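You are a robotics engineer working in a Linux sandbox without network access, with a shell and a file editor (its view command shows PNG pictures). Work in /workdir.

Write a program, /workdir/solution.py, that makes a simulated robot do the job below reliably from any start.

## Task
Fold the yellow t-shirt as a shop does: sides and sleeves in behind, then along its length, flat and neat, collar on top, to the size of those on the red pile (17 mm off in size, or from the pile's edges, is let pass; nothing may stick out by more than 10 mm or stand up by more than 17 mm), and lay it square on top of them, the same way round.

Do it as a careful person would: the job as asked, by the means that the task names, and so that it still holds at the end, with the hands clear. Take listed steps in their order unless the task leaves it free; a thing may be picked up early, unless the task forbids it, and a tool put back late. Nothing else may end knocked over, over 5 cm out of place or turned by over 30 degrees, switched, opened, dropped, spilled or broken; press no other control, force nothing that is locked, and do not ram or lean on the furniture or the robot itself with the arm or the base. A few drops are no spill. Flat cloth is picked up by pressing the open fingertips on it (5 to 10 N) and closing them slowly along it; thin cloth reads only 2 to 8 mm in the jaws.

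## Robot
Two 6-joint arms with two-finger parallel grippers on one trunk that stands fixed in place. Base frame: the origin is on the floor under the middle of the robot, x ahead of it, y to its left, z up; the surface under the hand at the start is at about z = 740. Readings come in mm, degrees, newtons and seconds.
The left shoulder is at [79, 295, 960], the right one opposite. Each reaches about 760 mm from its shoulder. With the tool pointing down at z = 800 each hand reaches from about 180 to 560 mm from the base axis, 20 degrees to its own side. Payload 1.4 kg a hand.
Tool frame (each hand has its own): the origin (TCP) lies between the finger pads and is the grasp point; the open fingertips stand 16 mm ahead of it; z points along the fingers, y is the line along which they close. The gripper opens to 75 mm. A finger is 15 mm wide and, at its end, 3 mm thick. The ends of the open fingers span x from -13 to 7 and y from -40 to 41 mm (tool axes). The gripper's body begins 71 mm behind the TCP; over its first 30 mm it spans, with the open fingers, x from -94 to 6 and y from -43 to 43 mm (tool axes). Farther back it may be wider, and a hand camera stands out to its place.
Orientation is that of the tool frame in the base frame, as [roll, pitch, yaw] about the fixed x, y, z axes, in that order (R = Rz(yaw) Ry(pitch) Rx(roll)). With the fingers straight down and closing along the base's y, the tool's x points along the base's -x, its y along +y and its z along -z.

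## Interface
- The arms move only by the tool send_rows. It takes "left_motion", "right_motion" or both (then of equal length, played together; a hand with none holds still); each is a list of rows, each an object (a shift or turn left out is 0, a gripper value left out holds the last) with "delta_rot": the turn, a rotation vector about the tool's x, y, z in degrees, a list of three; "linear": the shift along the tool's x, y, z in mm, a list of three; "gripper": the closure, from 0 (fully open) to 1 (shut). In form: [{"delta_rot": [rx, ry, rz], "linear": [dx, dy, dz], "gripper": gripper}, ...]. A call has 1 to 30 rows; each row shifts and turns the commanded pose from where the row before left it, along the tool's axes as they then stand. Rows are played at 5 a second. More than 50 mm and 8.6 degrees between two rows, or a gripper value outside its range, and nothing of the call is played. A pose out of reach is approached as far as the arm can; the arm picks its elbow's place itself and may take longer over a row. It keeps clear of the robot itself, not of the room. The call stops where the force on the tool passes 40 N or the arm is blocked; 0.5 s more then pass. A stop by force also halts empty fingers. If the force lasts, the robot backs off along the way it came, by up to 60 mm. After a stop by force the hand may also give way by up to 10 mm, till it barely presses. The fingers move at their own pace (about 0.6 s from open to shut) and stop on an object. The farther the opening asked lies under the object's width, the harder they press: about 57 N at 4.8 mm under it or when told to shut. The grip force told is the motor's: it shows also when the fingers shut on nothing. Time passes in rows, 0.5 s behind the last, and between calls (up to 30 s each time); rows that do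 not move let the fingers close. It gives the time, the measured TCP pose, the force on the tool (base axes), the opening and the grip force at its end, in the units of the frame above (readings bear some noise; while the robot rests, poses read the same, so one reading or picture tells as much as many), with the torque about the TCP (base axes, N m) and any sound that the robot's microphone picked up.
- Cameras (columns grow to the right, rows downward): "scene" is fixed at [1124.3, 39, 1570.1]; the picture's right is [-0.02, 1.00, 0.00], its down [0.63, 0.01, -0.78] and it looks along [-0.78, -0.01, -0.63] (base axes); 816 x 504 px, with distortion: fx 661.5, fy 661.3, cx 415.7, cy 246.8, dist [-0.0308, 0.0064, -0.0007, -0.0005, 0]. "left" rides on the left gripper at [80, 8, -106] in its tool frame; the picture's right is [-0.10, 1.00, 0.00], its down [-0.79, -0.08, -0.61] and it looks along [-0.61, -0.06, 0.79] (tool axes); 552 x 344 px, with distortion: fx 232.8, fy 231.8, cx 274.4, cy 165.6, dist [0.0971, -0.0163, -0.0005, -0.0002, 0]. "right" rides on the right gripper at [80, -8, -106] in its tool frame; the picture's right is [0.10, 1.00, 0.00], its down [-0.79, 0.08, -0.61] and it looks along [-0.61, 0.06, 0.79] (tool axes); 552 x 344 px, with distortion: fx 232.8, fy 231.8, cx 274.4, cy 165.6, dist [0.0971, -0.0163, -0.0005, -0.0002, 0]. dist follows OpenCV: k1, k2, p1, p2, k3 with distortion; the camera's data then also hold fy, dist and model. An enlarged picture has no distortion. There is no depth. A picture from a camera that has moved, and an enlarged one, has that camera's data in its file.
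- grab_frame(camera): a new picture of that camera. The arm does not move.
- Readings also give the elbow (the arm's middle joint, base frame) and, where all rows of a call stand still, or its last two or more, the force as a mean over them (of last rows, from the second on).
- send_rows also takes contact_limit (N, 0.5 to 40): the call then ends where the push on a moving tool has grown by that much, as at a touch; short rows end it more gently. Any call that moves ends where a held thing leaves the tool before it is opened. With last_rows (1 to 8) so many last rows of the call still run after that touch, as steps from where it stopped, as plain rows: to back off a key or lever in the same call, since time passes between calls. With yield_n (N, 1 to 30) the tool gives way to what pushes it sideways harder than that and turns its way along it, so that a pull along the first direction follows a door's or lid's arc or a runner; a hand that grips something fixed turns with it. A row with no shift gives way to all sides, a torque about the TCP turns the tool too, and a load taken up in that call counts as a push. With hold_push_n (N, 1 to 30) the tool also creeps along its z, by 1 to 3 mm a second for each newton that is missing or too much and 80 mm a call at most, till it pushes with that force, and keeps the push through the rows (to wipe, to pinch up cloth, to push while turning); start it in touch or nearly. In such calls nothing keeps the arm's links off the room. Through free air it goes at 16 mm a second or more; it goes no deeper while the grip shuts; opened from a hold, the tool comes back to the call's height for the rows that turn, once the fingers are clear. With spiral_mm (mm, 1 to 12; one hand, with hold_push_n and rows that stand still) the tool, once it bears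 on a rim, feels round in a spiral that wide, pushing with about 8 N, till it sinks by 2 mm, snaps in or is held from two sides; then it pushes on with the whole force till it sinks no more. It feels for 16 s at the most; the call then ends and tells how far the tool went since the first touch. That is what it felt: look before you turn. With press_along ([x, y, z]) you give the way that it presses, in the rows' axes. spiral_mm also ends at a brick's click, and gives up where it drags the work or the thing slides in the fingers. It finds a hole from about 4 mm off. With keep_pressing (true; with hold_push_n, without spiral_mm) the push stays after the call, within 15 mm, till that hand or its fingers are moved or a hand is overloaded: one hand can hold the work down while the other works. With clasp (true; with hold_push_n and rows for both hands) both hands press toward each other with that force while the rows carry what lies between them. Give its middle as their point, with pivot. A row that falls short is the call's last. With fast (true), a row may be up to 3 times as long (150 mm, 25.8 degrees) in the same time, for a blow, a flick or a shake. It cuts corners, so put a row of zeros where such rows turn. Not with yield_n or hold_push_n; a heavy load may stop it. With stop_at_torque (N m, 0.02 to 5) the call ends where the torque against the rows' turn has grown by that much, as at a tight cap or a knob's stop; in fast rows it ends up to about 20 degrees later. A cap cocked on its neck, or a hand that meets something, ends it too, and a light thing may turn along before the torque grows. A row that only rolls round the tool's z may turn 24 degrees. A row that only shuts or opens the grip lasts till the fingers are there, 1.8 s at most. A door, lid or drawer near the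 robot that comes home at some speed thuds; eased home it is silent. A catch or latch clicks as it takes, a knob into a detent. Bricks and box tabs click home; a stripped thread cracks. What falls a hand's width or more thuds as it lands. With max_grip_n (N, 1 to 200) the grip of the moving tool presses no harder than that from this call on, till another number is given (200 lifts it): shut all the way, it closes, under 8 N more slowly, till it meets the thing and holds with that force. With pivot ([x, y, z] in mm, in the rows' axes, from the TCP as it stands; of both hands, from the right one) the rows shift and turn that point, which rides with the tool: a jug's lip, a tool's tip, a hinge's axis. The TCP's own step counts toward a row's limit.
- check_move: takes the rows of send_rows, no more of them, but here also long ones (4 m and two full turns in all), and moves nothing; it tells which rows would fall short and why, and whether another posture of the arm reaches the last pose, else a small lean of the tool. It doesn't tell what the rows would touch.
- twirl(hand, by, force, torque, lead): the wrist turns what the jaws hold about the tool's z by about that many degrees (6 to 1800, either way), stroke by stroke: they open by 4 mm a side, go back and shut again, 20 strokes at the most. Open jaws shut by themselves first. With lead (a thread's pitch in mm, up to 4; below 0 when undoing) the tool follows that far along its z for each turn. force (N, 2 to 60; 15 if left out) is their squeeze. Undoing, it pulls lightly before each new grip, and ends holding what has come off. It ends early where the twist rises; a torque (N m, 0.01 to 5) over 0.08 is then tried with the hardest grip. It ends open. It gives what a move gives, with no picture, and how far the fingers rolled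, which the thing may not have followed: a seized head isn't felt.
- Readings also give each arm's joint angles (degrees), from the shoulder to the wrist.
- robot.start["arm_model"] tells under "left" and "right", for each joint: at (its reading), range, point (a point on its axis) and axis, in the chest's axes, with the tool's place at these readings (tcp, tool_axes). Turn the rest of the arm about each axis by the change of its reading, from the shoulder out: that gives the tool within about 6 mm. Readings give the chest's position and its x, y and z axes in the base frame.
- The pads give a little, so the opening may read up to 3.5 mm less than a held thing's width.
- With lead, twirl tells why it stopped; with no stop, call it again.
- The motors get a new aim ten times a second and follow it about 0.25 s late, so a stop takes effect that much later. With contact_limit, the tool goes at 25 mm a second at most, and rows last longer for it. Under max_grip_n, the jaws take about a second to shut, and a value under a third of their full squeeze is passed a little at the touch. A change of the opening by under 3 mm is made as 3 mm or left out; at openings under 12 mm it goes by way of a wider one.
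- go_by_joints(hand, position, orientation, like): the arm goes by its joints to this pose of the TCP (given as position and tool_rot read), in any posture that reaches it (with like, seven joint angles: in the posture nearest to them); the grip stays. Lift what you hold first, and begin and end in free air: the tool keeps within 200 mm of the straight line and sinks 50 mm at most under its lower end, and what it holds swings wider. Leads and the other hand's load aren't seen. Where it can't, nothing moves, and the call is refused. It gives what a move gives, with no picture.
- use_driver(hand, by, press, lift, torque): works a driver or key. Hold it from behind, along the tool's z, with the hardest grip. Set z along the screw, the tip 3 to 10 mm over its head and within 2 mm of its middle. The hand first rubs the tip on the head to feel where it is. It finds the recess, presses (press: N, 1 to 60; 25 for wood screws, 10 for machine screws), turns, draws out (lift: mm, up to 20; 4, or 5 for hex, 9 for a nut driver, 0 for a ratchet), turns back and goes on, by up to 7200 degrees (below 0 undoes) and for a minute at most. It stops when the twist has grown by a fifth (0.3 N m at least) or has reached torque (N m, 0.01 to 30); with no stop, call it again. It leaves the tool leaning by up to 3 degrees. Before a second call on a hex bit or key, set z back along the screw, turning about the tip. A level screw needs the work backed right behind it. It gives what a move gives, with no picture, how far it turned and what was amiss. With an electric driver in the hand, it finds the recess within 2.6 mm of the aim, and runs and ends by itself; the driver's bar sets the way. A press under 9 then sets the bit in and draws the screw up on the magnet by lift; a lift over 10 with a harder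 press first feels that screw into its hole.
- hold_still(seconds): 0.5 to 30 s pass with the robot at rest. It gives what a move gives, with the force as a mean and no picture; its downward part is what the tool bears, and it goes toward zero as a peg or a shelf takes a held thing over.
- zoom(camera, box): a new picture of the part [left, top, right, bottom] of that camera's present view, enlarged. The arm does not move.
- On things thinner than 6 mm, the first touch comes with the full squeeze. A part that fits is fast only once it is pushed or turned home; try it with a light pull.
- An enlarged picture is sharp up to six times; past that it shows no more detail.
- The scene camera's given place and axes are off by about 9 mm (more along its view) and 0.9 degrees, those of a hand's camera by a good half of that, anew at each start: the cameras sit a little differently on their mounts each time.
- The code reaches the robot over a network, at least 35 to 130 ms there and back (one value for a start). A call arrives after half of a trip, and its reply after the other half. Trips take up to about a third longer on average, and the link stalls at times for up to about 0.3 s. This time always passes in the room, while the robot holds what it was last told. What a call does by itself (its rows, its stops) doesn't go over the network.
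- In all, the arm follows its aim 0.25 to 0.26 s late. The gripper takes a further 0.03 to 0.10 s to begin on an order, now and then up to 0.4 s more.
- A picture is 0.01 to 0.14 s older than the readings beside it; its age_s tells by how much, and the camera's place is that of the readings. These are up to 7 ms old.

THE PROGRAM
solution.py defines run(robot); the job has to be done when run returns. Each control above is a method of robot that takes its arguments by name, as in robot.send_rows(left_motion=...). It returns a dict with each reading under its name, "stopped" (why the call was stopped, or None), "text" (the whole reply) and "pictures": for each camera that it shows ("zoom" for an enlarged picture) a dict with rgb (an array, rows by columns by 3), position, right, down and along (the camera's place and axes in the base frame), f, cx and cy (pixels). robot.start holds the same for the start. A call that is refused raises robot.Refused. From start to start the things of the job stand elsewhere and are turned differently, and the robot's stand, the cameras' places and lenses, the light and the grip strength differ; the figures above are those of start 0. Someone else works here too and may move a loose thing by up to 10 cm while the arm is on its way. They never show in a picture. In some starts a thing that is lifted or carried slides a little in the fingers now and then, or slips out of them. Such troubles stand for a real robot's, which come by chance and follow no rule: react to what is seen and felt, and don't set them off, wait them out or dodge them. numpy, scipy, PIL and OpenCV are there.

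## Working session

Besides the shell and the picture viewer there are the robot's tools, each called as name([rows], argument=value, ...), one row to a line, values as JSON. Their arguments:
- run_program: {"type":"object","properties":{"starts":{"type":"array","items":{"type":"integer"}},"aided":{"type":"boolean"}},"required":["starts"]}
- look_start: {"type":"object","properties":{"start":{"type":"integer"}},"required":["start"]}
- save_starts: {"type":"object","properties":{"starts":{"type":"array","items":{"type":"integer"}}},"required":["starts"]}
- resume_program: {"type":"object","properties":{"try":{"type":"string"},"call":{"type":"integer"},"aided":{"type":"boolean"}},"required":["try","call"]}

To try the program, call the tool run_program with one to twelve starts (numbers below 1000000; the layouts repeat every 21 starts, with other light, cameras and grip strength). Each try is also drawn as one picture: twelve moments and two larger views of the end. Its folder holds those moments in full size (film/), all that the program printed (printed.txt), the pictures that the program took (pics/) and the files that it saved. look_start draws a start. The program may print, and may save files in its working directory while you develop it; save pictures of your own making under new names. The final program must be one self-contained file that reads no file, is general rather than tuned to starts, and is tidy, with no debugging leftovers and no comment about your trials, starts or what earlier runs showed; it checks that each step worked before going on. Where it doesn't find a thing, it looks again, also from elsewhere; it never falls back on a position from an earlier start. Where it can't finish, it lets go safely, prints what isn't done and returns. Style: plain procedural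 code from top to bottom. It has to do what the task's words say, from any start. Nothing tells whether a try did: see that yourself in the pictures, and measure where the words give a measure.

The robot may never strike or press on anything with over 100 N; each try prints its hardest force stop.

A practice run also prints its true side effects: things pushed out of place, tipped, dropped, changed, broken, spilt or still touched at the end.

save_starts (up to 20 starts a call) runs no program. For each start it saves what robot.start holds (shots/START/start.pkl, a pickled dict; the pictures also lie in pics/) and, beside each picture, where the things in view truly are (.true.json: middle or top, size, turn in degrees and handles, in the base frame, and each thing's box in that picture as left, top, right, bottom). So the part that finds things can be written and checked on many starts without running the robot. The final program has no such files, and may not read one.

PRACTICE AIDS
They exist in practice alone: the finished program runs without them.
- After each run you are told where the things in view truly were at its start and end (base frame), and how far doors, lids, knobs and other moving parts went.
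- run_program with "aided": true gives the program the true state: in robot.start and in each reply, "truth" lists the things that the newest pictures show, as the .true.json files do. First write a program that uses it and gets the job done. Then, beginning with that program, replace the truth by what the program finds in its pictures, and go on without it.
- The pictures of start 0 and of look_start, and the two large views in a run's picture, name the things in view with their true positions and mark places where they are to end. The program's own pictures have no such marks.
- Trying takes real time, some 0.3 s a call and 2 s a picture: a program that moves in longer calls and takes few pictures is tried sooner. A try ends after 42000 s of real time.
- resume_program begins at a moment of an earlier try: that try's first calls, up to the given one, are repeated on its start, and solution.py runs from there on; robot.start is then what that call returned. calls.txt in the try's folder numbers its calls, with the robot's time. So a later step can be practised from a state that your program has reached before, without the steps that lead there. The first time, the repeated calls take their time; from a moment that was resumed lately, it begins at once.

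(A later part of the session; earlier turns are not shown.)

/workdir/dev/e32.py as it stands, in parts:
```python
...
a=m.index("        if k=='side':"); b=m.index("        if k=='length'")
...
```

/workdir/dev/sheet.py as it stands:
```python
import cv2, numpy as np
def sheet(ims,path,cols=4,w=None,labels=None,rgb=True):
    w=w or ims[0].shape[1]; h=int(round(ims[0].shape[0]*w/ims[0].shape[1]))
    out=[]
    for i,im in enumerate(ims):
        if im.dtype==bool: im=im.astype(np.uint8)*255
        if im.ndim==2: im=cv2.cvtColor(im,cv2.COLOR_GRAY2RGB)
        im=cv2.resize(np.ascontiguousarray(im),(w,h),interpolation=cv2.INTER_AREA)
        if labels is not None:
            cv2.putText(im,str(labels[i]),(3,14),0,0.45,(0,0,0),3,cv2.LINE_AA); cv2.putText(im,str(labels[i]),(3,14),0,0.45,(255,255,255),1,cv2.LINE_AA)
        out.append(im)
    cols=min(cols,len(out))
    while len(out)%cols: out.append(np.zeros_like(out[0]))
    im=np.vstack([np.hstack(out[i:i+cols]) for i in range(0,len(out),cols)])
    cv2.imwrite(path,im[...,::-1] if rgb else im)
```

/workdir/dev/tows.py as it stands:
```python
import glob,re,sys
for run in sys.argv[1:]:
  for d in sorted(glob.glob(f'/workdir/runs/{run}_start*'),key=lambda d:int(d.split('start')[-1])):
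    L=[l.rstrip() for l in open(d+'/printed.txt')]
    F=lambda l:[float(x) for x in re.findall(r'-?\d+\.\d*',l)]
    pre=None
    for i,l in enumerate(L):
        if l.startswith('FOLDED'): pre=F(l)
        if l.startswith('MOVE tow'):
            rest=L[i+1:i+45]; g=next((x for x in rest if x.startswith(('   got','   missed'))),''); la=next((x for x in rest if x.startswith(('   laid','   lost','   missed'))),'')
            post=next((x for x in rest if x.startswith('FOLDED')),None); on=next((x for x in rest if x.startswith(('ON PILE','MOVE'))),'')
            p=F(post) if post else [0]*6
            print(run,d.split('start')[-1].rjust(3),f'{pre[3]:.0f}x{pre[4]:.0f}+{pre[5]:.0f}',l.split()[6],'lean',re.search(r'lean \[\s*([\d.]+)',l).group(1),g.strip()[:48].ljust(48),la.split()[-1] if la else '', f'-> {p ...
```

View /workdir/view/b.png

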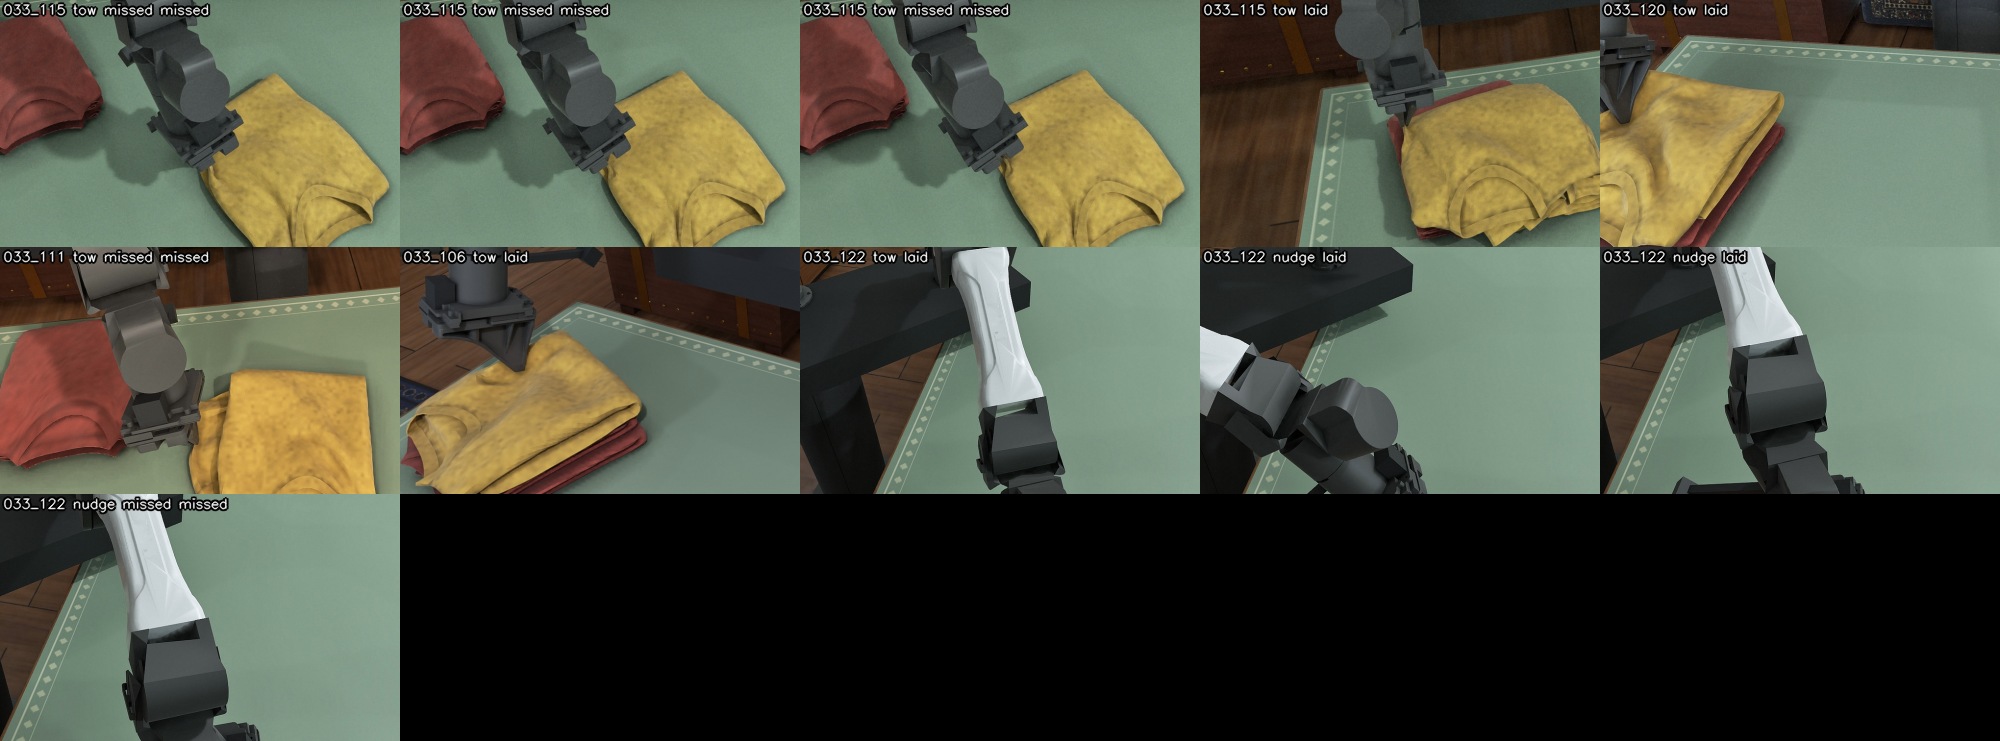

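View /workdir/runs/033_start120/film.png

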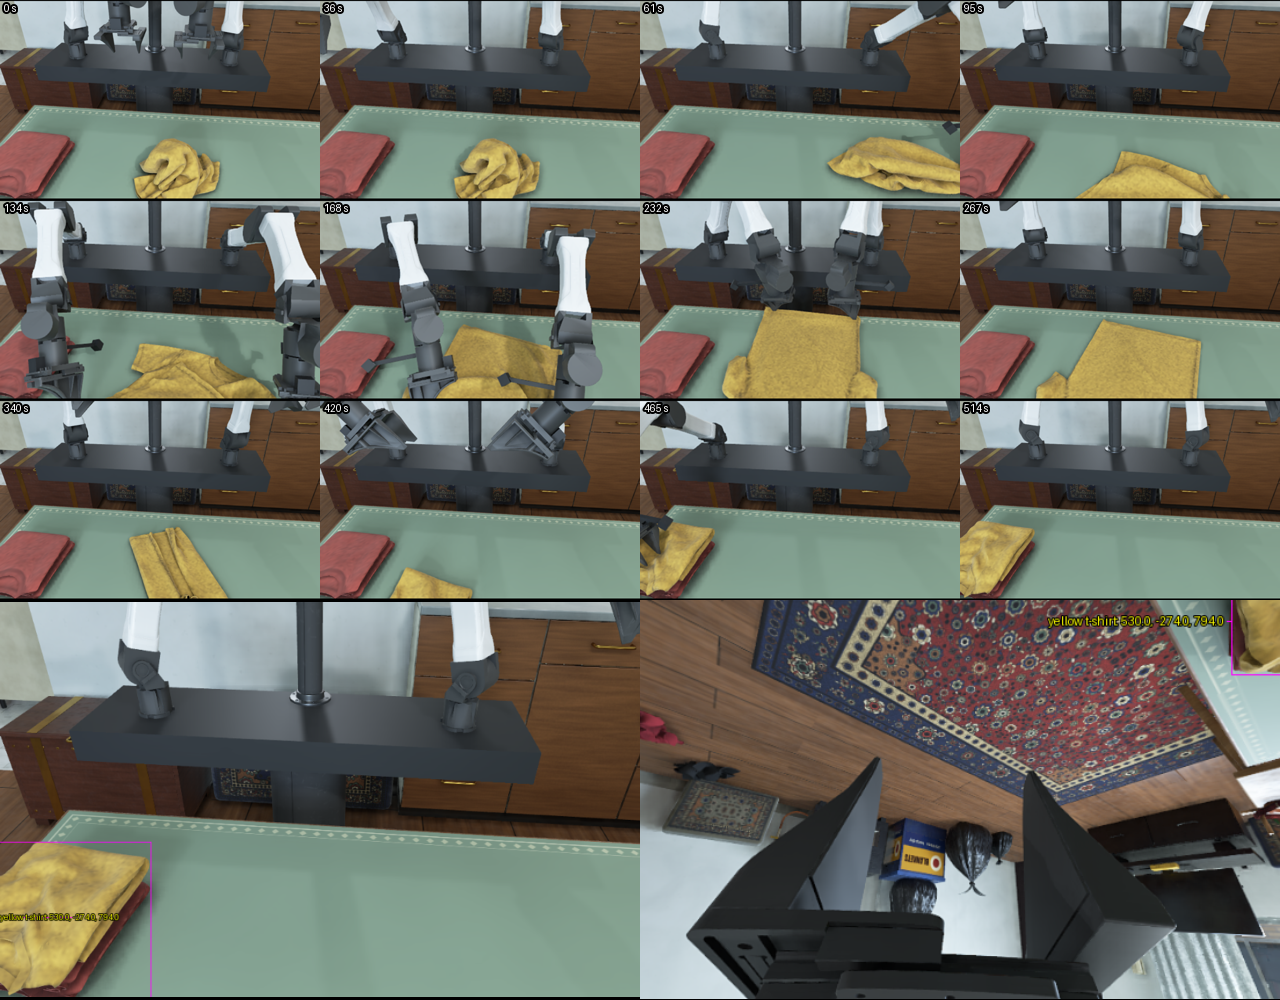

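```bash
cd /workdir/dev; cat > t_v.py <<'E'
from dbg import *
import glob
ims=[];lab=[]
fs=sorted(glob.glob('/workdir/runs/%s/pics/*.png'%sys.argv[1]))[-int(sys.argv[2]):]
for f in fs:
    im=cv2.imread(f)[...,::-1]
    m=(im[...,0].astype(int)-im[...,2]>60)&(im[...,1].astype(int)-im[...,2]>45)
    m=cv2.morphologyEx(m.astype('u1'),cv2.MORPH_OPEN,np.ones((5,5)))
    n,l,st,_=cv2.connectedComponentsWithStats(m)
    if n<2: continue
    x,y,w,h,_=st[1+st[1:,4].argmax()]; r=max(w,h)//2+15; c=(x+w//2,y+h//2)
    ims.append(cv2.resize(cv2.getRectSubPix(np.ascontiguousarray(im),(2*r,2*r),(float(c[0]),float(c[1]))),(420,420),interpolation=cv2.INTER_CUBIC)); lab.append(f[-14:])
sheet(ims,'/workdir/view/a.png',5,labels=lab)
E
./py t_v.py 033_start120 10; cat parts/p2z_shape.py | sed -n 1,235p
```

```text
# ---------------------------------------------------------------- the shirt's shape

PILE_HEIGHT = 42.0
USUAL_PACK = np.array([225.0, 186])                      # how large such a shirt looks when folded; it steadies the measure
# One half of the flat shirt's outline in its own frame: x toward the collar, from the collar's top.
SHIRT_LENGTH, HALF_WIDTH = 430.0, 155.0
HALF_SHIRT = np.array([[-16.0, 0], [-12, 30], [0, 53], [-38, 134], [-72, 190], [-109, 243], [-189, 201], [-173, 157],
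                       [-SHIRT_LENGTH, HALF_WIDTH], [-SHIRT_LENGTH, 0]])
CUFF, HEM_CORNER = HALF_SHIRT[5:7].mean(0), HALF_SHIRT[8]
SHIRT_CORNERS = np.vstack([HALF_SHIRT, HALF_SHIRT[-2::-1] * [1, -1]])
SHIRT_RIM = np.vstack([between(a, b, length(b - a) / 7) for a, b in zip(SHIRT_CORNERS, SHIRT_CORNERS[1:])])
RIM_X, RIM_Y = SHIRT_RIM.T
LYING = np.vstack([mirrored(point) for point in (*HALF_SHIRT[[2, 3, 5, 8]], (-230, 205), (-330, HALF_WIDTH), (-SHIRT_LENGTH, 50),
                                                 (-140, 70), (-290, 50))])
TOP_RIM = RIM_X > -200
YOKE_RIM = RIM_X > -50
HEM_RIM = RIM_X < -270
BODY_RIM = (RIM_X < -235) | (RIM_X > -22)
CUFF_RIM = (SHIRT_RIM @ [-0.47, 0.88] > 238) & TOP_RIM


def outward(outline, reach):
    """Bearings of a counter-clockwise outline's outer side."""
    return bearing(np.roll(outline, -reach, 0) - np.roll(outline, reach, 0)) - 90


def rim_gaps(shirt, pose):
    """For each point of the flat shirt's rim: how far outside the cloth it lies, and how well on the outline (0 to 1)."""
    places = to_table(pose, SHIRT_RIM)
    nearest = cKDTree(shirt.outline).query(places)[1]
    skew = wrap(outward(shirt.outline, 3)[nearest] - outward(SHIRT_RIM, 2) - pose[2])
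    gaps = map_value(shirt.distance, places)
    return gaps, np.exp(-(gaps / 9) ** 2 - (skew / 30) ** 2)


def settle_pose(shirt, pose, points):
    return least_squares(lambda p: map_value(shirt.distance, to_table(p, points)), pose, loss="cauchy", f_scale=4,
                         x_scale=[1, 1, 0.3], max_nfev=25).x


def match_rim(shirt, part, angles=np.arange(0, 360, 3.0)):
    """The pose in which a part of the flat shirt's rim lies best on the outline, and the share of it that does."""
    outline, bearings = shirt.outline[::2], outward(shirt.outline, 3)[::2]
    points, middle = SHIRT_RIM[part], SHIRT_RIM[part].mean(0)
    corner = outline.mean(0) - 600
    peaks = []
    for angle in angles:
        seen, model = np.nonzero(np.abs(wrap(bearings[:, None] - outward(SHIRT_RIM, 2)[part] - angle)) < 20)
        middles = outline[seen] - to_table(np.array([0, 0, angle]), points[model] - middle)
        votes = np.bincount(np.clip((middles - corner) / 6, 0, 199).astype(int) @ [200, 1], minlength=40000)
        votes = cv2.GaussianBlur(votes.reshape(200, 200).astype(np.float32), (0, 0), 1.1)
        place = corner + 6 * (np.array(np.unravel_index(votes.argmax(), votes.shape)) + 0.5)
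        peaks.append((votes.max(), moved(np.r_[place, angle], *-middle)))
    heights = np.array([height for height, _ in peaks])
    summits = np.flatnonzero(heights == ndimage.maximum_filter1d(heights, 7, mode="wrap"))
    poses = [settle_pose(shirt, peaks[i][1], points) for i in summits[np.argsort(-heights[summits])[:5]]]
    shares = [rim_gaps(shirt, pose)[1][part].mean() for pose in poses]
    return poses[np.argmax(shares)], max(shares)


def has_chest(shirt, pose):
    """Whether there is cloth where a shirt at this pose has its chest."""
    points = np.mgrid[-130:-45:10, -90:90:10].reshape(2, -1).T
    return (map_value(shirt.distance, to_table(pose, points)) < 0).mean() > 0.85


def find_neck(shirt):
    """The stretch of the outline that is most like a notch between two sloping shoulders: its misfit and the shirt's pose by it."""
    steps = np.arange(-28, 29)
    stretches = shirt.outline[(np.arange(len(shirt.outline))[:, None] + steps) % len(shirt.outline)]
    found = []
    for half in range(10, 16):
        right, left = stretches[:, 28 - half], stretches[:, 28 + half]
        across, width = unit(left - right), length(left - right)[:, None] / 2
        x, y = (((stretches - (left + right)[:, None] / 2) * axis[:, None]).sum(-1) for axis in (across[:, ::-1] * [1, -1], across))
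        shapes = np.stack([(np.abs(steps) < half) * (1 - (y / width) ** 2), (steps < -half) * (-y - width), (steps > half) * (y - width)], -1)
        sizes = np.clip(-(shapes * x[..., None]).sum(1) / ((shapes ** 2).sum(1) + 1e-9), [9, 0.3, 0.3], [24, 1, 1])
        misses = (x + (shapes * sizes[:, None]).sum(-1)) * np.where(np.abs(steps) <= half + 2, 1, 0.35)
        misfit = np.sqrt((misses ** 2).mean(1)) + np.abs(width[:, 0] - 50) / 25
        best = misfit.argmin()
        found.append((misfit[best], np.r_[(left[best] + right[best]) / 2, bearing(across[best]) - 90]))
    return min(found, key=lambda neck: neck[0])


def find_yoke(shirt, expected):
    """The shirt's pose by its neck and shoulders, or None; less is asked of them near a place where they are expected."""
    misfit, pose = find_neck(shirt)
    dev_say("neck? %.2f" % misfit, pose)  #DEV
    if misfit > (2.6 if expected is not None and length(pose[:2] - expected) < 90 else 1.65):
        pose, share = max((match_rim(shirt, TOP_RIM & (side * RIM_Y > -90)) for side in (1, -1)), key=lambda match: match[1])
        dev_say("one side? %.2f" % share, pose)  #DEV
        if share < 0.66:
            return None
    return pose if has_chest(shirt, pose) else None


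def find_hem(shirt):
    """The shirt's pose by its hem with both sides, or else with one; None if the outline shows neither."""
    pose, share = match_rim(shirt, HEM_RIM)
    dev_say("hem? %.2f" % share, pose)  #DEV
    if share > 0.7:
        return pose
    pose, share = max((match_rim(shirt, (RIM_X < -425) | ((RIM_X < -300) & (side * RIM_Y > 0))) for side in (1, -1)),
                      key=lambda match: match[1])
    dev_say("hem, one side? %.2f" % share, pose)  #DEV
    return pose if share > 0.83 else None


def hem_between(left, right):
    """The pose of a shirt with the corners of its hem at these places; None if they are too near or too far apart for that."""
    if 190 < length(right - left) < 340:
        return moved(np.r_[(left + right) / 2, bearing(right - left) + 90], SHIRT_LENGTH)


def trailing_hem(shirt, lay):
    """The pose of a shirt that was laid with its collar ahead, by the two corners that trailed; None if there are no such."""
    (x, y), blunt = from_table(lay, shirt.outline).T, 100 * cloth_around(shirt, 40)
    corners = [np.argmin(x - 0.6 * side * y + blunt) for side in (1, -1)]
    return hem_between(*shirt.outline[corners]) if x[corners].max() < -200 else None


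def cloth_around(shirt, radius):
    """For each point of the outline, the share of a disk round it that is cloth: a quarter at a square corner."""
    counts = cKDTree(shirt.points).query_ball_point(shirt.outline, radius, return_length=True)
    return counts * CELL ** 2 / (np.pi * radius ** 2)


def tip_near(shirt, place, reach):
    """The sharpest point of the outline near a place on it."""
    distance = length(shirt.outline - place)
    return shirt.outline[np.argmin(np.where(distance < reach, cloth_around(shirt, 40), 1) + 0.001 * distance)]


def grip_at_tip(shirt, tip):
    """Where to pinch a tip of the outline, and the bearing along which the jaws should close."""
    inward = unit(shirt.points[length(shirt.points - tip) < 40].mean(0) - tip)
    return tip + 18 * inward, bearing(inward)


def grips_near(shirt, pose, points, inset):
    """The points nearest to the given ones that lie so far inside the cloth, all in the frame of a pose."""
    inside = from_table(pose, shirt.points[map_value(shirt.distance, shirt.points) < -inset])
    return inside[cKDTree(inside).query(points)[1]]


def measure_folded(shape, angle):
    """A folded shirt with its collar toward about this bearing: the pose of its middle, and its length and width."""
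    pose, clear = np.r_[shape.points.mean(0), angle], off_platform(shape.outline) > 8
    for _ in range(4):
        x, y = from_table(pose, shape.outline).T
        facing = wrap(outward(shape.outline, 4) - pose[2])
        along = clear & (x > x.min() + 25) & (x < x.max() - 45)
        left, right = along & (np.abs(facing - 90) < 40), along & (np.abs(facing + 90) < 40)
        bottom = clear & (np.abs(facing) > 140) & (x < x.min() + 45)
        if min(left.sum(), right.sum(), bottom.sum()) < 5:
            raise Spoilt("the folded shirt has no clear edges")
        slopes = [np.polyfit(x[side], y[side], 1)[0] for side in (left, right)]
        low, high = np.array([np.median(x[bottom]), np.median(y[right])]), np.array([x.max(), np.median(y[left])])
        pose = moved(pose, *(low + high) / 2, np.degrees(np.arctan(np.mean(slopes))))
    return pose, high - low


def whole_thickness(bot, seen, colour, level):
    """The shape of a folded shirt that lies on a level, with all that its views show at any height of it."""
    shape = shape_of(np.any([seen.patch] + [colour_map(bot, seen.views, colour, level + z) for z in (1, 23)], 0))
    shape.views = [view for view in seen.views if view.camera in HANDS]
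    return shape


def seams_ahead(bot, pile, pose):
    """How much of dark seams, as at a neckline, the top of the pile shows in the front half of a pose."""
    grid = at_height(to_table(pose, np.moveaxis(np.mgrid[5:80, -65:66], 0, -1)), bot.table_z + PILE_HEIGHT).astype(np.float32)
    seams = [0.0]
    for view in pile.views:
        red = cv2.erode(seen_at(bot, view, view.masks, grid)[..., 2], disk(12)) > 127
        level = cv2.GaussianBlur(np.log(seen_at(bot, view, view.rgb, grid).sum(-1, dtype=np.float32) + 4), (0, 0), 2)
        seams += list(cv2.morphologyEx(level, cv2.MORPH_BLACKHAT, disk(10))[red])
    return np.mean(np.square(seams))


def find_pile(bot):
    """Find the top shirt of the red pile: its pose, with x toward its collar, and its size."""
    near = bot.pile and to_table(bot.pile.pose, corners_of(bot.pile.size + 40))
    pile = whole_thickness(bot, find_patch(bot, 2, bot.table_z + 33, near, "red pile"), 2, bot.table_z + PILE_HEIGHT / 2)
    centre, size, angle = cv2.minAreaRect(pile.outline.astype(np.float32))
    angle = max(angle + 90 * (size[1] > size[0]) + np.array([0, 180]), key=lambda angle: seams_ahead(bot, pile, np.r_[centre, angle]))
    pose, size = measure_folded(pile, wrap(angle))
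    sizes = (bot.pile.sizes if bot.pile else []) + [size]
    bot.pile = SimpleNamespace(pose=pose, sizes=sizes, size=(np.median(sizes, 0) + USUAL_PACK) / 2, top=bot.table_z + PILE_HEIGHT)
    dev_pile(bot)  #DEV


def find_shirt(bot, near=None, height=3):
    shirt = find_patch(bot, 1, bot.table_z + height, near, "yellow shirt")
    dev_look(bot, shirt, height)  #DEV
    return shirt


def close_up(bot, grid):
    """The brightness of a grid of points in space, from an enlarged picture by the hand that sees them best."""
    samples = grid[::14, ::15].reshape(-1, 3)
    postures = {hand: np.vstack([joints_now(bot, hand), bot.lookouts[hand]]) for hand in HANDS}
    quality = {hand: sight_quality(bot, hand, postures[hand], samples).min(1) + 0.15 * (np.arange(len(postures[hand])) == 0)
               for hand in HANDS}
    hand = max(HANDS, key=lambda hand: quality[hand].max())
    if quality[hand].argmax() > 0:
        travel(bot, {hand: postures[hand][quality[hand].argmax()]})
        regain_aim(bot)
    view = snap(bot, hand)
    settle_view(bot, view)
    place, axes = camera_pose(bot, view)
    pixels = pixels_of(view.lens, (samples - place) @ axes)
    box = np.clip(np.r_[pixels.min(0) - 4, pixels.max(0) + 4], [0, 0, 20, 20], [531, 323, 551, 343])
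    picture = bot.robot.zoom(camera=hand, box=box.astype(int).tolist())["pictures"]["zoom"]
    pixels = pixels_of({key: picture[key] for key in ("f", "cx", "cy")}, (grid - place) @ axes @ view.told[1].T @ told_pose(picture)[1])
    light = cv2.GaussianBlur(picture["rgb"][..., :2].mean(-1, dtype=np.float32), (0, 0), 0.8)
    return cv2.remap(light, pixels.astype(np.float32), None, cv2.INTER_LINEAR, borderMode=cv2.BORDER_REPLICATE)


def shows_front(bot, shirt, pose, level, folded=False):
    """Whether the front of the shirt is on top: its deep neckline shows as two dark arcs well inside the outline.

    On a flat shirt the arcs have to run on unbroken, which tells them from creases. On a folded one they may be bent or lie aside.
    """
    grid = to_table(pose, np.moveaxis(np.mgrid[25:-116:-1, -90:91], 0, -1))
    picture = close_up(bot, at_height(grid, level))
    blur, aside, faintest = (0.8, 45, 0.03) if folded else (1.3, 15, 0.012)
    light = np.log(cv2.GaussianBlur(picture, (0, 0), blur) + 4)
    seams = np.minimum(cv2.morphologyEx(light, cv2.MORPH_BLACKHAT, disk(4)), 0.15) * (map_value(shirt.distance, grid) < -19)
    depth, bend, middle, y = np.meshgrid(np.arange(45, 90.0), np.arange(0.008, 0.02, 0.002), np.arange(-aside, aside + 1, 3), np.arange(-30, 31, 2))
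    arcs = np.array([ndimage.map_coordinates(seams, [25 + depth - inner - tighter * bend * y ** 2, 90 + middle + y], order=1)
                     for inner, tighter in ((0, 1), (13, 1.25))])
    darkness = (arcs.mean(-1) if folded else np.percentile(arcs, 35, -1)).min(0).max()
    dev_face(bot, pose, picture, darkness, faintest)  #DEV
    return darkness > faintest
```

View /workdir/view/a.png

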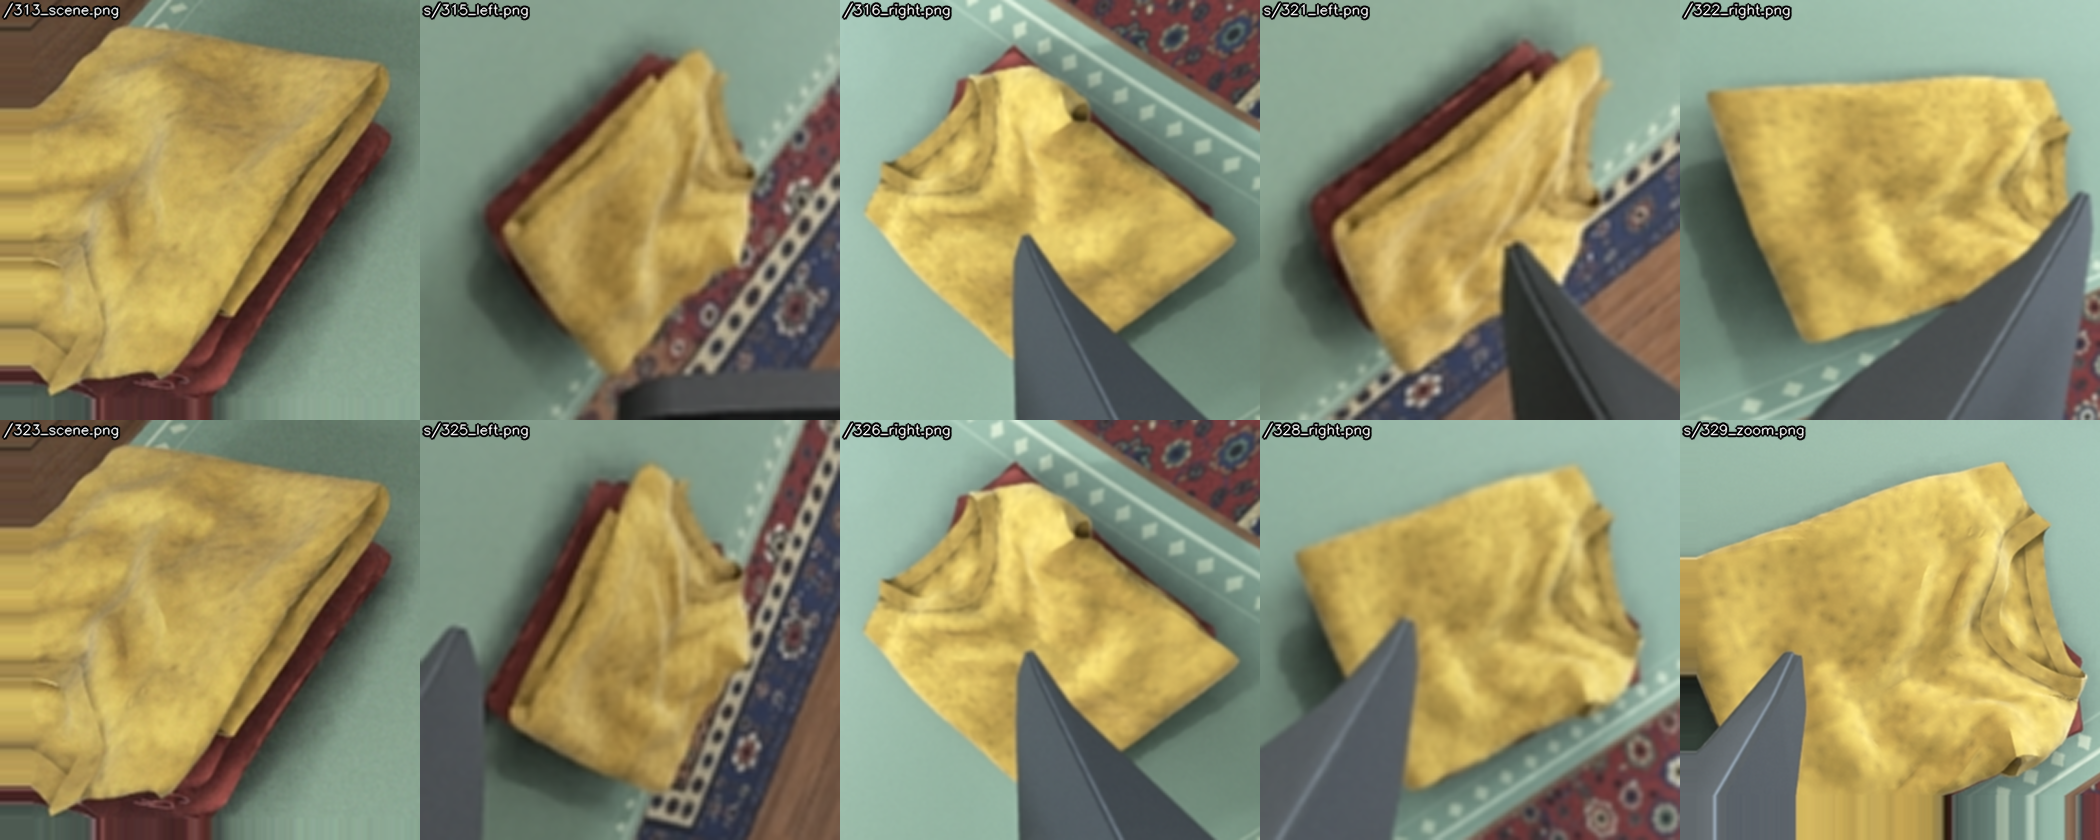

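```bash
cd /workdir/dev; cat t_h3.py; cat dbg.py | head -60; for r in 029 030 031 032; do python3 tows.py $r 2>/dev/null | cut -c1-150; done | grep -B0 -A1 missed
```

```text
from dbg import *
import glob,os,lib,inspect
from multiprocessing import Pool
def one(r):
    out=[]
    for name,bot,views,k in looks(r):
        if name!='pats': continue
        seen=SimpleNamespace(patch=np.zeros(1)); m=np.zeros(colour_map(bot,views[:1],1,bot.pile.top).shape,'u1')
        from t_feas import blob
        pack=blob(k['outline']); pack.views=[v for v in views if v.camera in HANDS]
        y=[t for t in k['truth'] if 'yellow' in t['name']][0]
        src=inspect.getsource(lib.heights_of).replace('return at_height(grid[kept], heights[kept])','return heights, kept, np.max(agreement,0)'); G=dict(vars(lib)); exec(src,G)
        H,kept,A=G['heights_of'](bot,pack,bot.pile.pose)
        im=cv2.applyColorMap((H*3.6).astype('u1'),cv2.COLORMAP_JET)[...,::-1]*kept[...,None]; h=np.sort(np.r_[np.zeros(20),H[kept]])[-20]
        out.append((cv2.resize(im[::-1,::-1].astype('u1'),None,fx=1.5,fy=1.5,interpolation=0),f"{r.split('start')[1]} {h:.0f}/{y['top_z']-782:.0f}"))
    return out
if __name__=='__main__':
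    runs=sorted(os.path.basename(p) for a in sys.argv[1:] for p in glob.glob(f'/workdir/runs/{a}*'))
    with Pool(2) as p: R=sum(p.map(one,runs),[])
    sheet([a for a,_ in R],'/workdir/view/a.png',11,labels=[b for _,b in R]); print([b for _,b in R])
"""Development helpers: top-down pictures and replay of logged runs."""
import sys; sys.path.insert(0,'/workdir/dev')
from lib import *
from rec import *
from sheet import sheet
np.set_printoptions(precision=1,suppress=True,linewidth=220)
def top_grid(centre,size,res):
    g=np.mgrid[size/2:-size/2:-res,size/2:-size/2:-res]
    return np.moveaxis(g,0,-1)+centre
def top_px(p,centre,size,res): return np.round(((size/2-(np.asarray(p)[...,:2]-centre))/res)[...,::-1]).astype(np.int32)
def top_view(bot,views,centre,size=800,res=1.5,z=None):
    P=at_height(top_grid(centre,size,res),z or bot.table_z+4).astype('f4'); acc=0; W=1e-12
    for v in views:
        C,A=camera_pose(bot,v); d=P-C
        ok=np.ones(v.rgb.shape[:2],'u1')
        if v.camera in HANDS and 'dist' in v.lens: ok[gripper_mask(v.camera)]=0
        ok=np.pad(ok[1:-1,1:-1],1); known=cv2.morphologyEx(v.masks.max(2),cv2.MORPH_CLOSE,disk(4))>0
        w=np.minimum(cv2.distanceTransform(ok*known,cv2.DIST_L2,3)/10,1)**3+1e-6*ok
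        w=seen_at(bot,v,w.astype('f4'),P)*(-d[...,2]/length(d))**16
        im=v.rgb.astype('f4')*np.exp([bot.casts[v.camera][0],0,bot.casts[v.camera][1]]).astype('f4')
        g=v.masks[...,0]>0
        if g.sum()>500: im*=160/np.median(im[...,1][g])
        acc=acc+seen_at(bot,v,im,P)*w[...,None]; W=W+w
    return np.clip(acc/W[...,None],0,255).astype('u1')
def things(robot,name): return [t for t in robot.truth if name in t['name']]
class Replay:
    """Answers calls from a log, in order."""
    Refused=RuntimeError
    def __init__(s,run):
        s.L=[e for e in load('/workdir/runs/'+run) if not e[1].startswith('note')]; s.i=0; s.start=s._get()
    def _get(s):
        d=dict(s.L[s.i][3]); s.i+=1; d['pictures']={c:dec(p) for c,p in d['pictures'].items()}
        if d.get('truth'): s.truth=d['truth']
        return d
    def note(s,*a,**k): pass
    def __getattr__(s,name):
        def call(**k):
            assert s.L[s.i][1]==name,(s.i,s.L[s.i][1],name)
            return s._get()
        return call
def slim(bot):
    return {k:v for k,v in vars(bot).items() if k in('errors','arms','scene_errors','table','table_z','pile','mounts','casts','fingertips')}|{'lenses':{h:{k:v for k,v in l.items() if k!='rgb'} for h,l in bot.lenses.items()}}
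def pack(views): return [{k:(cv2.imencode('.png',x,[cv2.IMWRITE_PNG_COMPRESSION,1])[1] if k=='rgb' else x) for k,x in vars(v).items() if k!='masks'} for v in views]
def unpack(k):
    bot=SimpleNamespace(**k['bot']); views=[]
    for d in k['views']:
        v=SimpleNamespace(**d); v.rgb=cv2.imdecode(v.rgb,1); v.masks=colour_masks(v.rgb,bot.casts[v.camera]); views.append(v)
    return bot,views
def notes(run,name): return [(e[0],e[2]) for e in load('/workdir/runs/'+run) if e[1]=='note:'+name]
def start_no():
    import os; return int(os.getcwd().split('start')[-1].split('_')[0])
def keep(robot,bot,name,shirt,**k):
    robot.note('look',what=name,bot=slim(bot),views=[{a:b for a,b in vars(v).items() if a not in('masks','rgb')} for v in shirt.views],outline=shirt.outline,truth=robot.truth,**k)
    y=things(robot,'yellow')
    print('LOOK',name,'area',len(shirt.points)*4,y[0] if y else None,flush=True)
def looks(run):
    """(name,bot,views,note) for each kept look; pictures are matched by camera place."""
    L=load('/workdir/runs/'+run); pics={}; out=[]
    for n,name,k,d in L:
        for c,p in d.get('pictures',{}).items(): pics[c,tuple(np.array(p['position'],float))]=p
030  25 211x181+7 right lean 16.3 missed right [-0.6 -2.6  2.1] w4.0               w4.0 -> 210x179+6 
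030  25 210x179+6 right lean 19.6 got right [-3.6 -4.7  1.6] w5.0                  w4.7 -> 210x183+6 [ 2.7 -8. ] turn 0.1 size [210.3
--
031  50 239x191+18 right lean 23.7 missed right [-4.8  3.9  0.7] w4.4               w4.4 -> 239x191+16 
031  50 239x191+16 right lean 32.4 got right [-2.2  0.8  0.1] w6.5                  w6.1 -> 228x204+12 [  3.  -10.7] turn -3.9 size [22
--
032  65 216x188+10 right lean 16.3 missed right [-0.5 -6.8 -1.2] w2.6               w2.6 -> 212x185+4 
032  65 212x185+4 right lean 19.6 got right [-0.9 -5.5  0.7] w7.6                  w4.0 -> 234x187+44 [ 5.7 47.1] turn 45.3 size [234.
--
032  97 224x201+3 right lean 13. missed right [ 1.4 -1.1  5.3] w54.0 stopped in r one -> 223x201+3 
032  97 223x201+3 right lean 17. got right [-1.  -1.4  3.2] w6.5                  w4.6 -> 213x202+7 [14.3 -7.7] turn -9.5 size [212.
```

```bash
cd /workdir/dev; ./py show3.py 033 116 125 122 113 120 109 cols=9; for s in 116 125; do grep -v "^  #" ../runs/033_start$s/printed.txt | grep -B32 -m1 "SPOILT a side" | cut -c1-210 | grep -v "edge pts"; done
```

```text
sleeves [array([-116.5,  193.7]), array([-129.4, -233.2])] neck [ 0.  -4.6]
shoulders at -65.30309579356944 159.93520527193454 [[ -69.6  153.7]
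 [ -56.6 -162.6]]
sleeves again? 316.54267211772276 8.009783699844718
MOVE shoulders strain 0.8 cost 8.0 [320.  260.  160.3] right [308.8 174.  742.5]->[264.6 105.7 755.2] jaws [159.  159.2] lean [20.  24.8] left [409.8 474.  741.4]->[375.4 414.3 755.2] jaws [159.  154.5] lean [1
   got right [ 2.  -7.3 -1.6] w4.2 left [ 1.3 -0.5 -0.3] w3.4 
   laid right [ 4.7 -0.4  2.8] w2.5 left [ 4.4 -1.6  1.8] w3.1 
LOOK #119 after shoulders t=47min area 146476 views 5 {'centre': [450.0, 210.0, 744.0], 'top_z': 763.0} 
neck? 0.51 [ 260.   279.1 -201.3]
hem? 0.84 [261.4 278.2 159.9]
FACE truly down score 0.008  ('neck', array([-8.2, -0.9]))
flat? [ 261.4  278.2 -200.1] gaps body 4 yoke -99
flat? [ 261.1  279.6 -200.2] gaps body 3 yoke 2
sleeves [array([-115.9,  238.8]), array([-113.8, -230.8])] neck [0.8 0.8]
try at [ 261.1  279.6 -200.2] handicap 0 strain 1.8 rough 3.4
MOVE side strain 1.8 cost 0.0  right [292.  32. 742.]->[367.7 239.3 762.2] jaws [59.9 60.7] lean [15. 45.] left [600.    2.  744.2]->[628.   78.6 762.2] jaws [59.9 65.2] lean [35.  48.4] 
   got right [ 3.3 -0.2  0.3] w2.2 left [-2.9  4.3 -3.4] w3.1 
   laid right [ 2.8 -4.8 -0.3] w2.2 left [-1.9 -0.7  3.4] w2.0 
   beyond [29.9  1.2] opposite None
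   trim {'right': array([ 6.2, 16.9,  0. ]), 'left': array([13.7, 37.6,  0. ])} {'right': array([-0. , -3.1, -0.3]), 'left': array([ 2.6, -0.4,  3.4])}
   beyond [ 22.6 -11. ] opposite None
   trim {'right': array([-1.3, -3.5,  0. ]), 'left': array([13.7, 37.6,  0. ])} {'right': array([ 6. , 14.5,  2.6]), 'left': array([14.5, 37.3,  1. ])}
   beyond [  2.3 -15.6] opposite None
   trimmed {'right': array([ 4.2, 11. , -1.7]), 'left': array([29.4, 75.2,  0.3])}
LOOK #142 after side t=54min area 104200 views 5 {'centre': [468.0, 242.0, 746.0], 'top_z': 778.0} 
   after release [-34.8   9.3]
flat? [ 265.6  281.4 -200.3] gaps body 3 yoke 1
edge 1 at collar 102 hem 52 rough 3.4
SPOILT a side is not folded in straight (inf)
LOOK #278 after shoulders t=115min area 144016 views 7 {'centre': [590.0, 55.0, 744.0], 'top_z': 770.0} 
neck? 1.03 [792.6  31.2  -8.2]
hem? 0.92 [790.   31.8 352.6]
FACE truly down score 0.006  ('neck', array([-7.2, -3.3]))
flat? [790.   31.8  -7.4] gaps body 6 yoke -99
flat? [791.4  30.5  -7.6] gaps body 5 yoke -1
sleeves [array([-109.9,  222. ]), array([-119.7, -222.5])] neck [1.1 0.9]
try at [791.4  30.5  -7.6] handicap 0 strain 0.8 rough 3.1
MOVE side strain 0.8 cost 0.0  right [ 648.  -160.   744.2]->[673.4  32.8 762.2] jaws [82.5 78. ] lean [35. 60.] left [360.  -54.  742.6]->[369.9  20.9 762.2] jaws [82.5 79.3] lean [20. 15.] 
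   got right [-3.1  2.2 -2.1] w3.1 left [-2.2  2.3 -1.8] w3.1 
   laid right [-3.7 -3.3  1.2] w2.3 left [-2.3 -5.3  3.1] w3.1 
   beyond [19.6 23.9] opposite None
   trim {'right': array([ 5.2, 39.7,  0. ]), 'left': array([ 5.2, 39.2,  0. ])} {'right': array([-0.3, -2.7,  1.2]), 'left': array([ 0.3, -4.4,  3.1])}
   beyond [-12.4  22.2] opposite None
   trim {'right': array([ 3.3, 24.7,  0. ]), 'left': array([ -2.6, -19.8,   0. ])} {'right': array([ 6.4, 39.3,  2.8]), 'left': array([ 6.1, 37.6, -4. ])}
   beyond [  3.7 -26.5] opposite None
   trimmed {'right': array([ 9. , 62.8, -1.7]), 'left': array([ 4.9, 17.3,  1.8])}
LOOK #300 after side t=122min area 103232 views 5 {'centre': [594.0, 92.0, 746.0], 'top_z': 772.0} 
   after release [  1.  -22.5]
flat? [792.2  34.2  -6.7] gaps body 6 yoke 3
edge -1 at collar 67 hem 83 rough 3.2
try at [792.2  34.2  -6.7] handicap 0 strain 8.0 rough 37.7
make way [792.2  34.2  -6.7] -> [663.4 285.5  68.2] share 1 totals [7.2 7.4 7.4 7.4 7.5 7.3 7.4]
MOVE slide strain 1.6 cost 2.5 [663.4 285.5  68.2] left [666.5 181.9 748.5]->[488.1 202.6 744.8] jaws [ 68.3 143.2] lean [37.5  5. ] right [473.8  49.5 747.2]->[565.8 -17.9 747.7] jaws [ 83.3 158.2] lean [25. 3
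   slid left [-2.3 -2.3 -3.7] w74.9 right [ 4.8 -3.5 -4.5] w74.9 
LOOK #314 after slide t=125min area 103044 views 7 {'centre': [562.0, 107.0, 746.0], 'top_z': 772.0} 
flat? [689.4 275.8  62.9] gaps body 6 yoke 6
edge -1 at collar 51 hem 98 rough 5.8
SPOILT a side is not folded in straight (inf)
```

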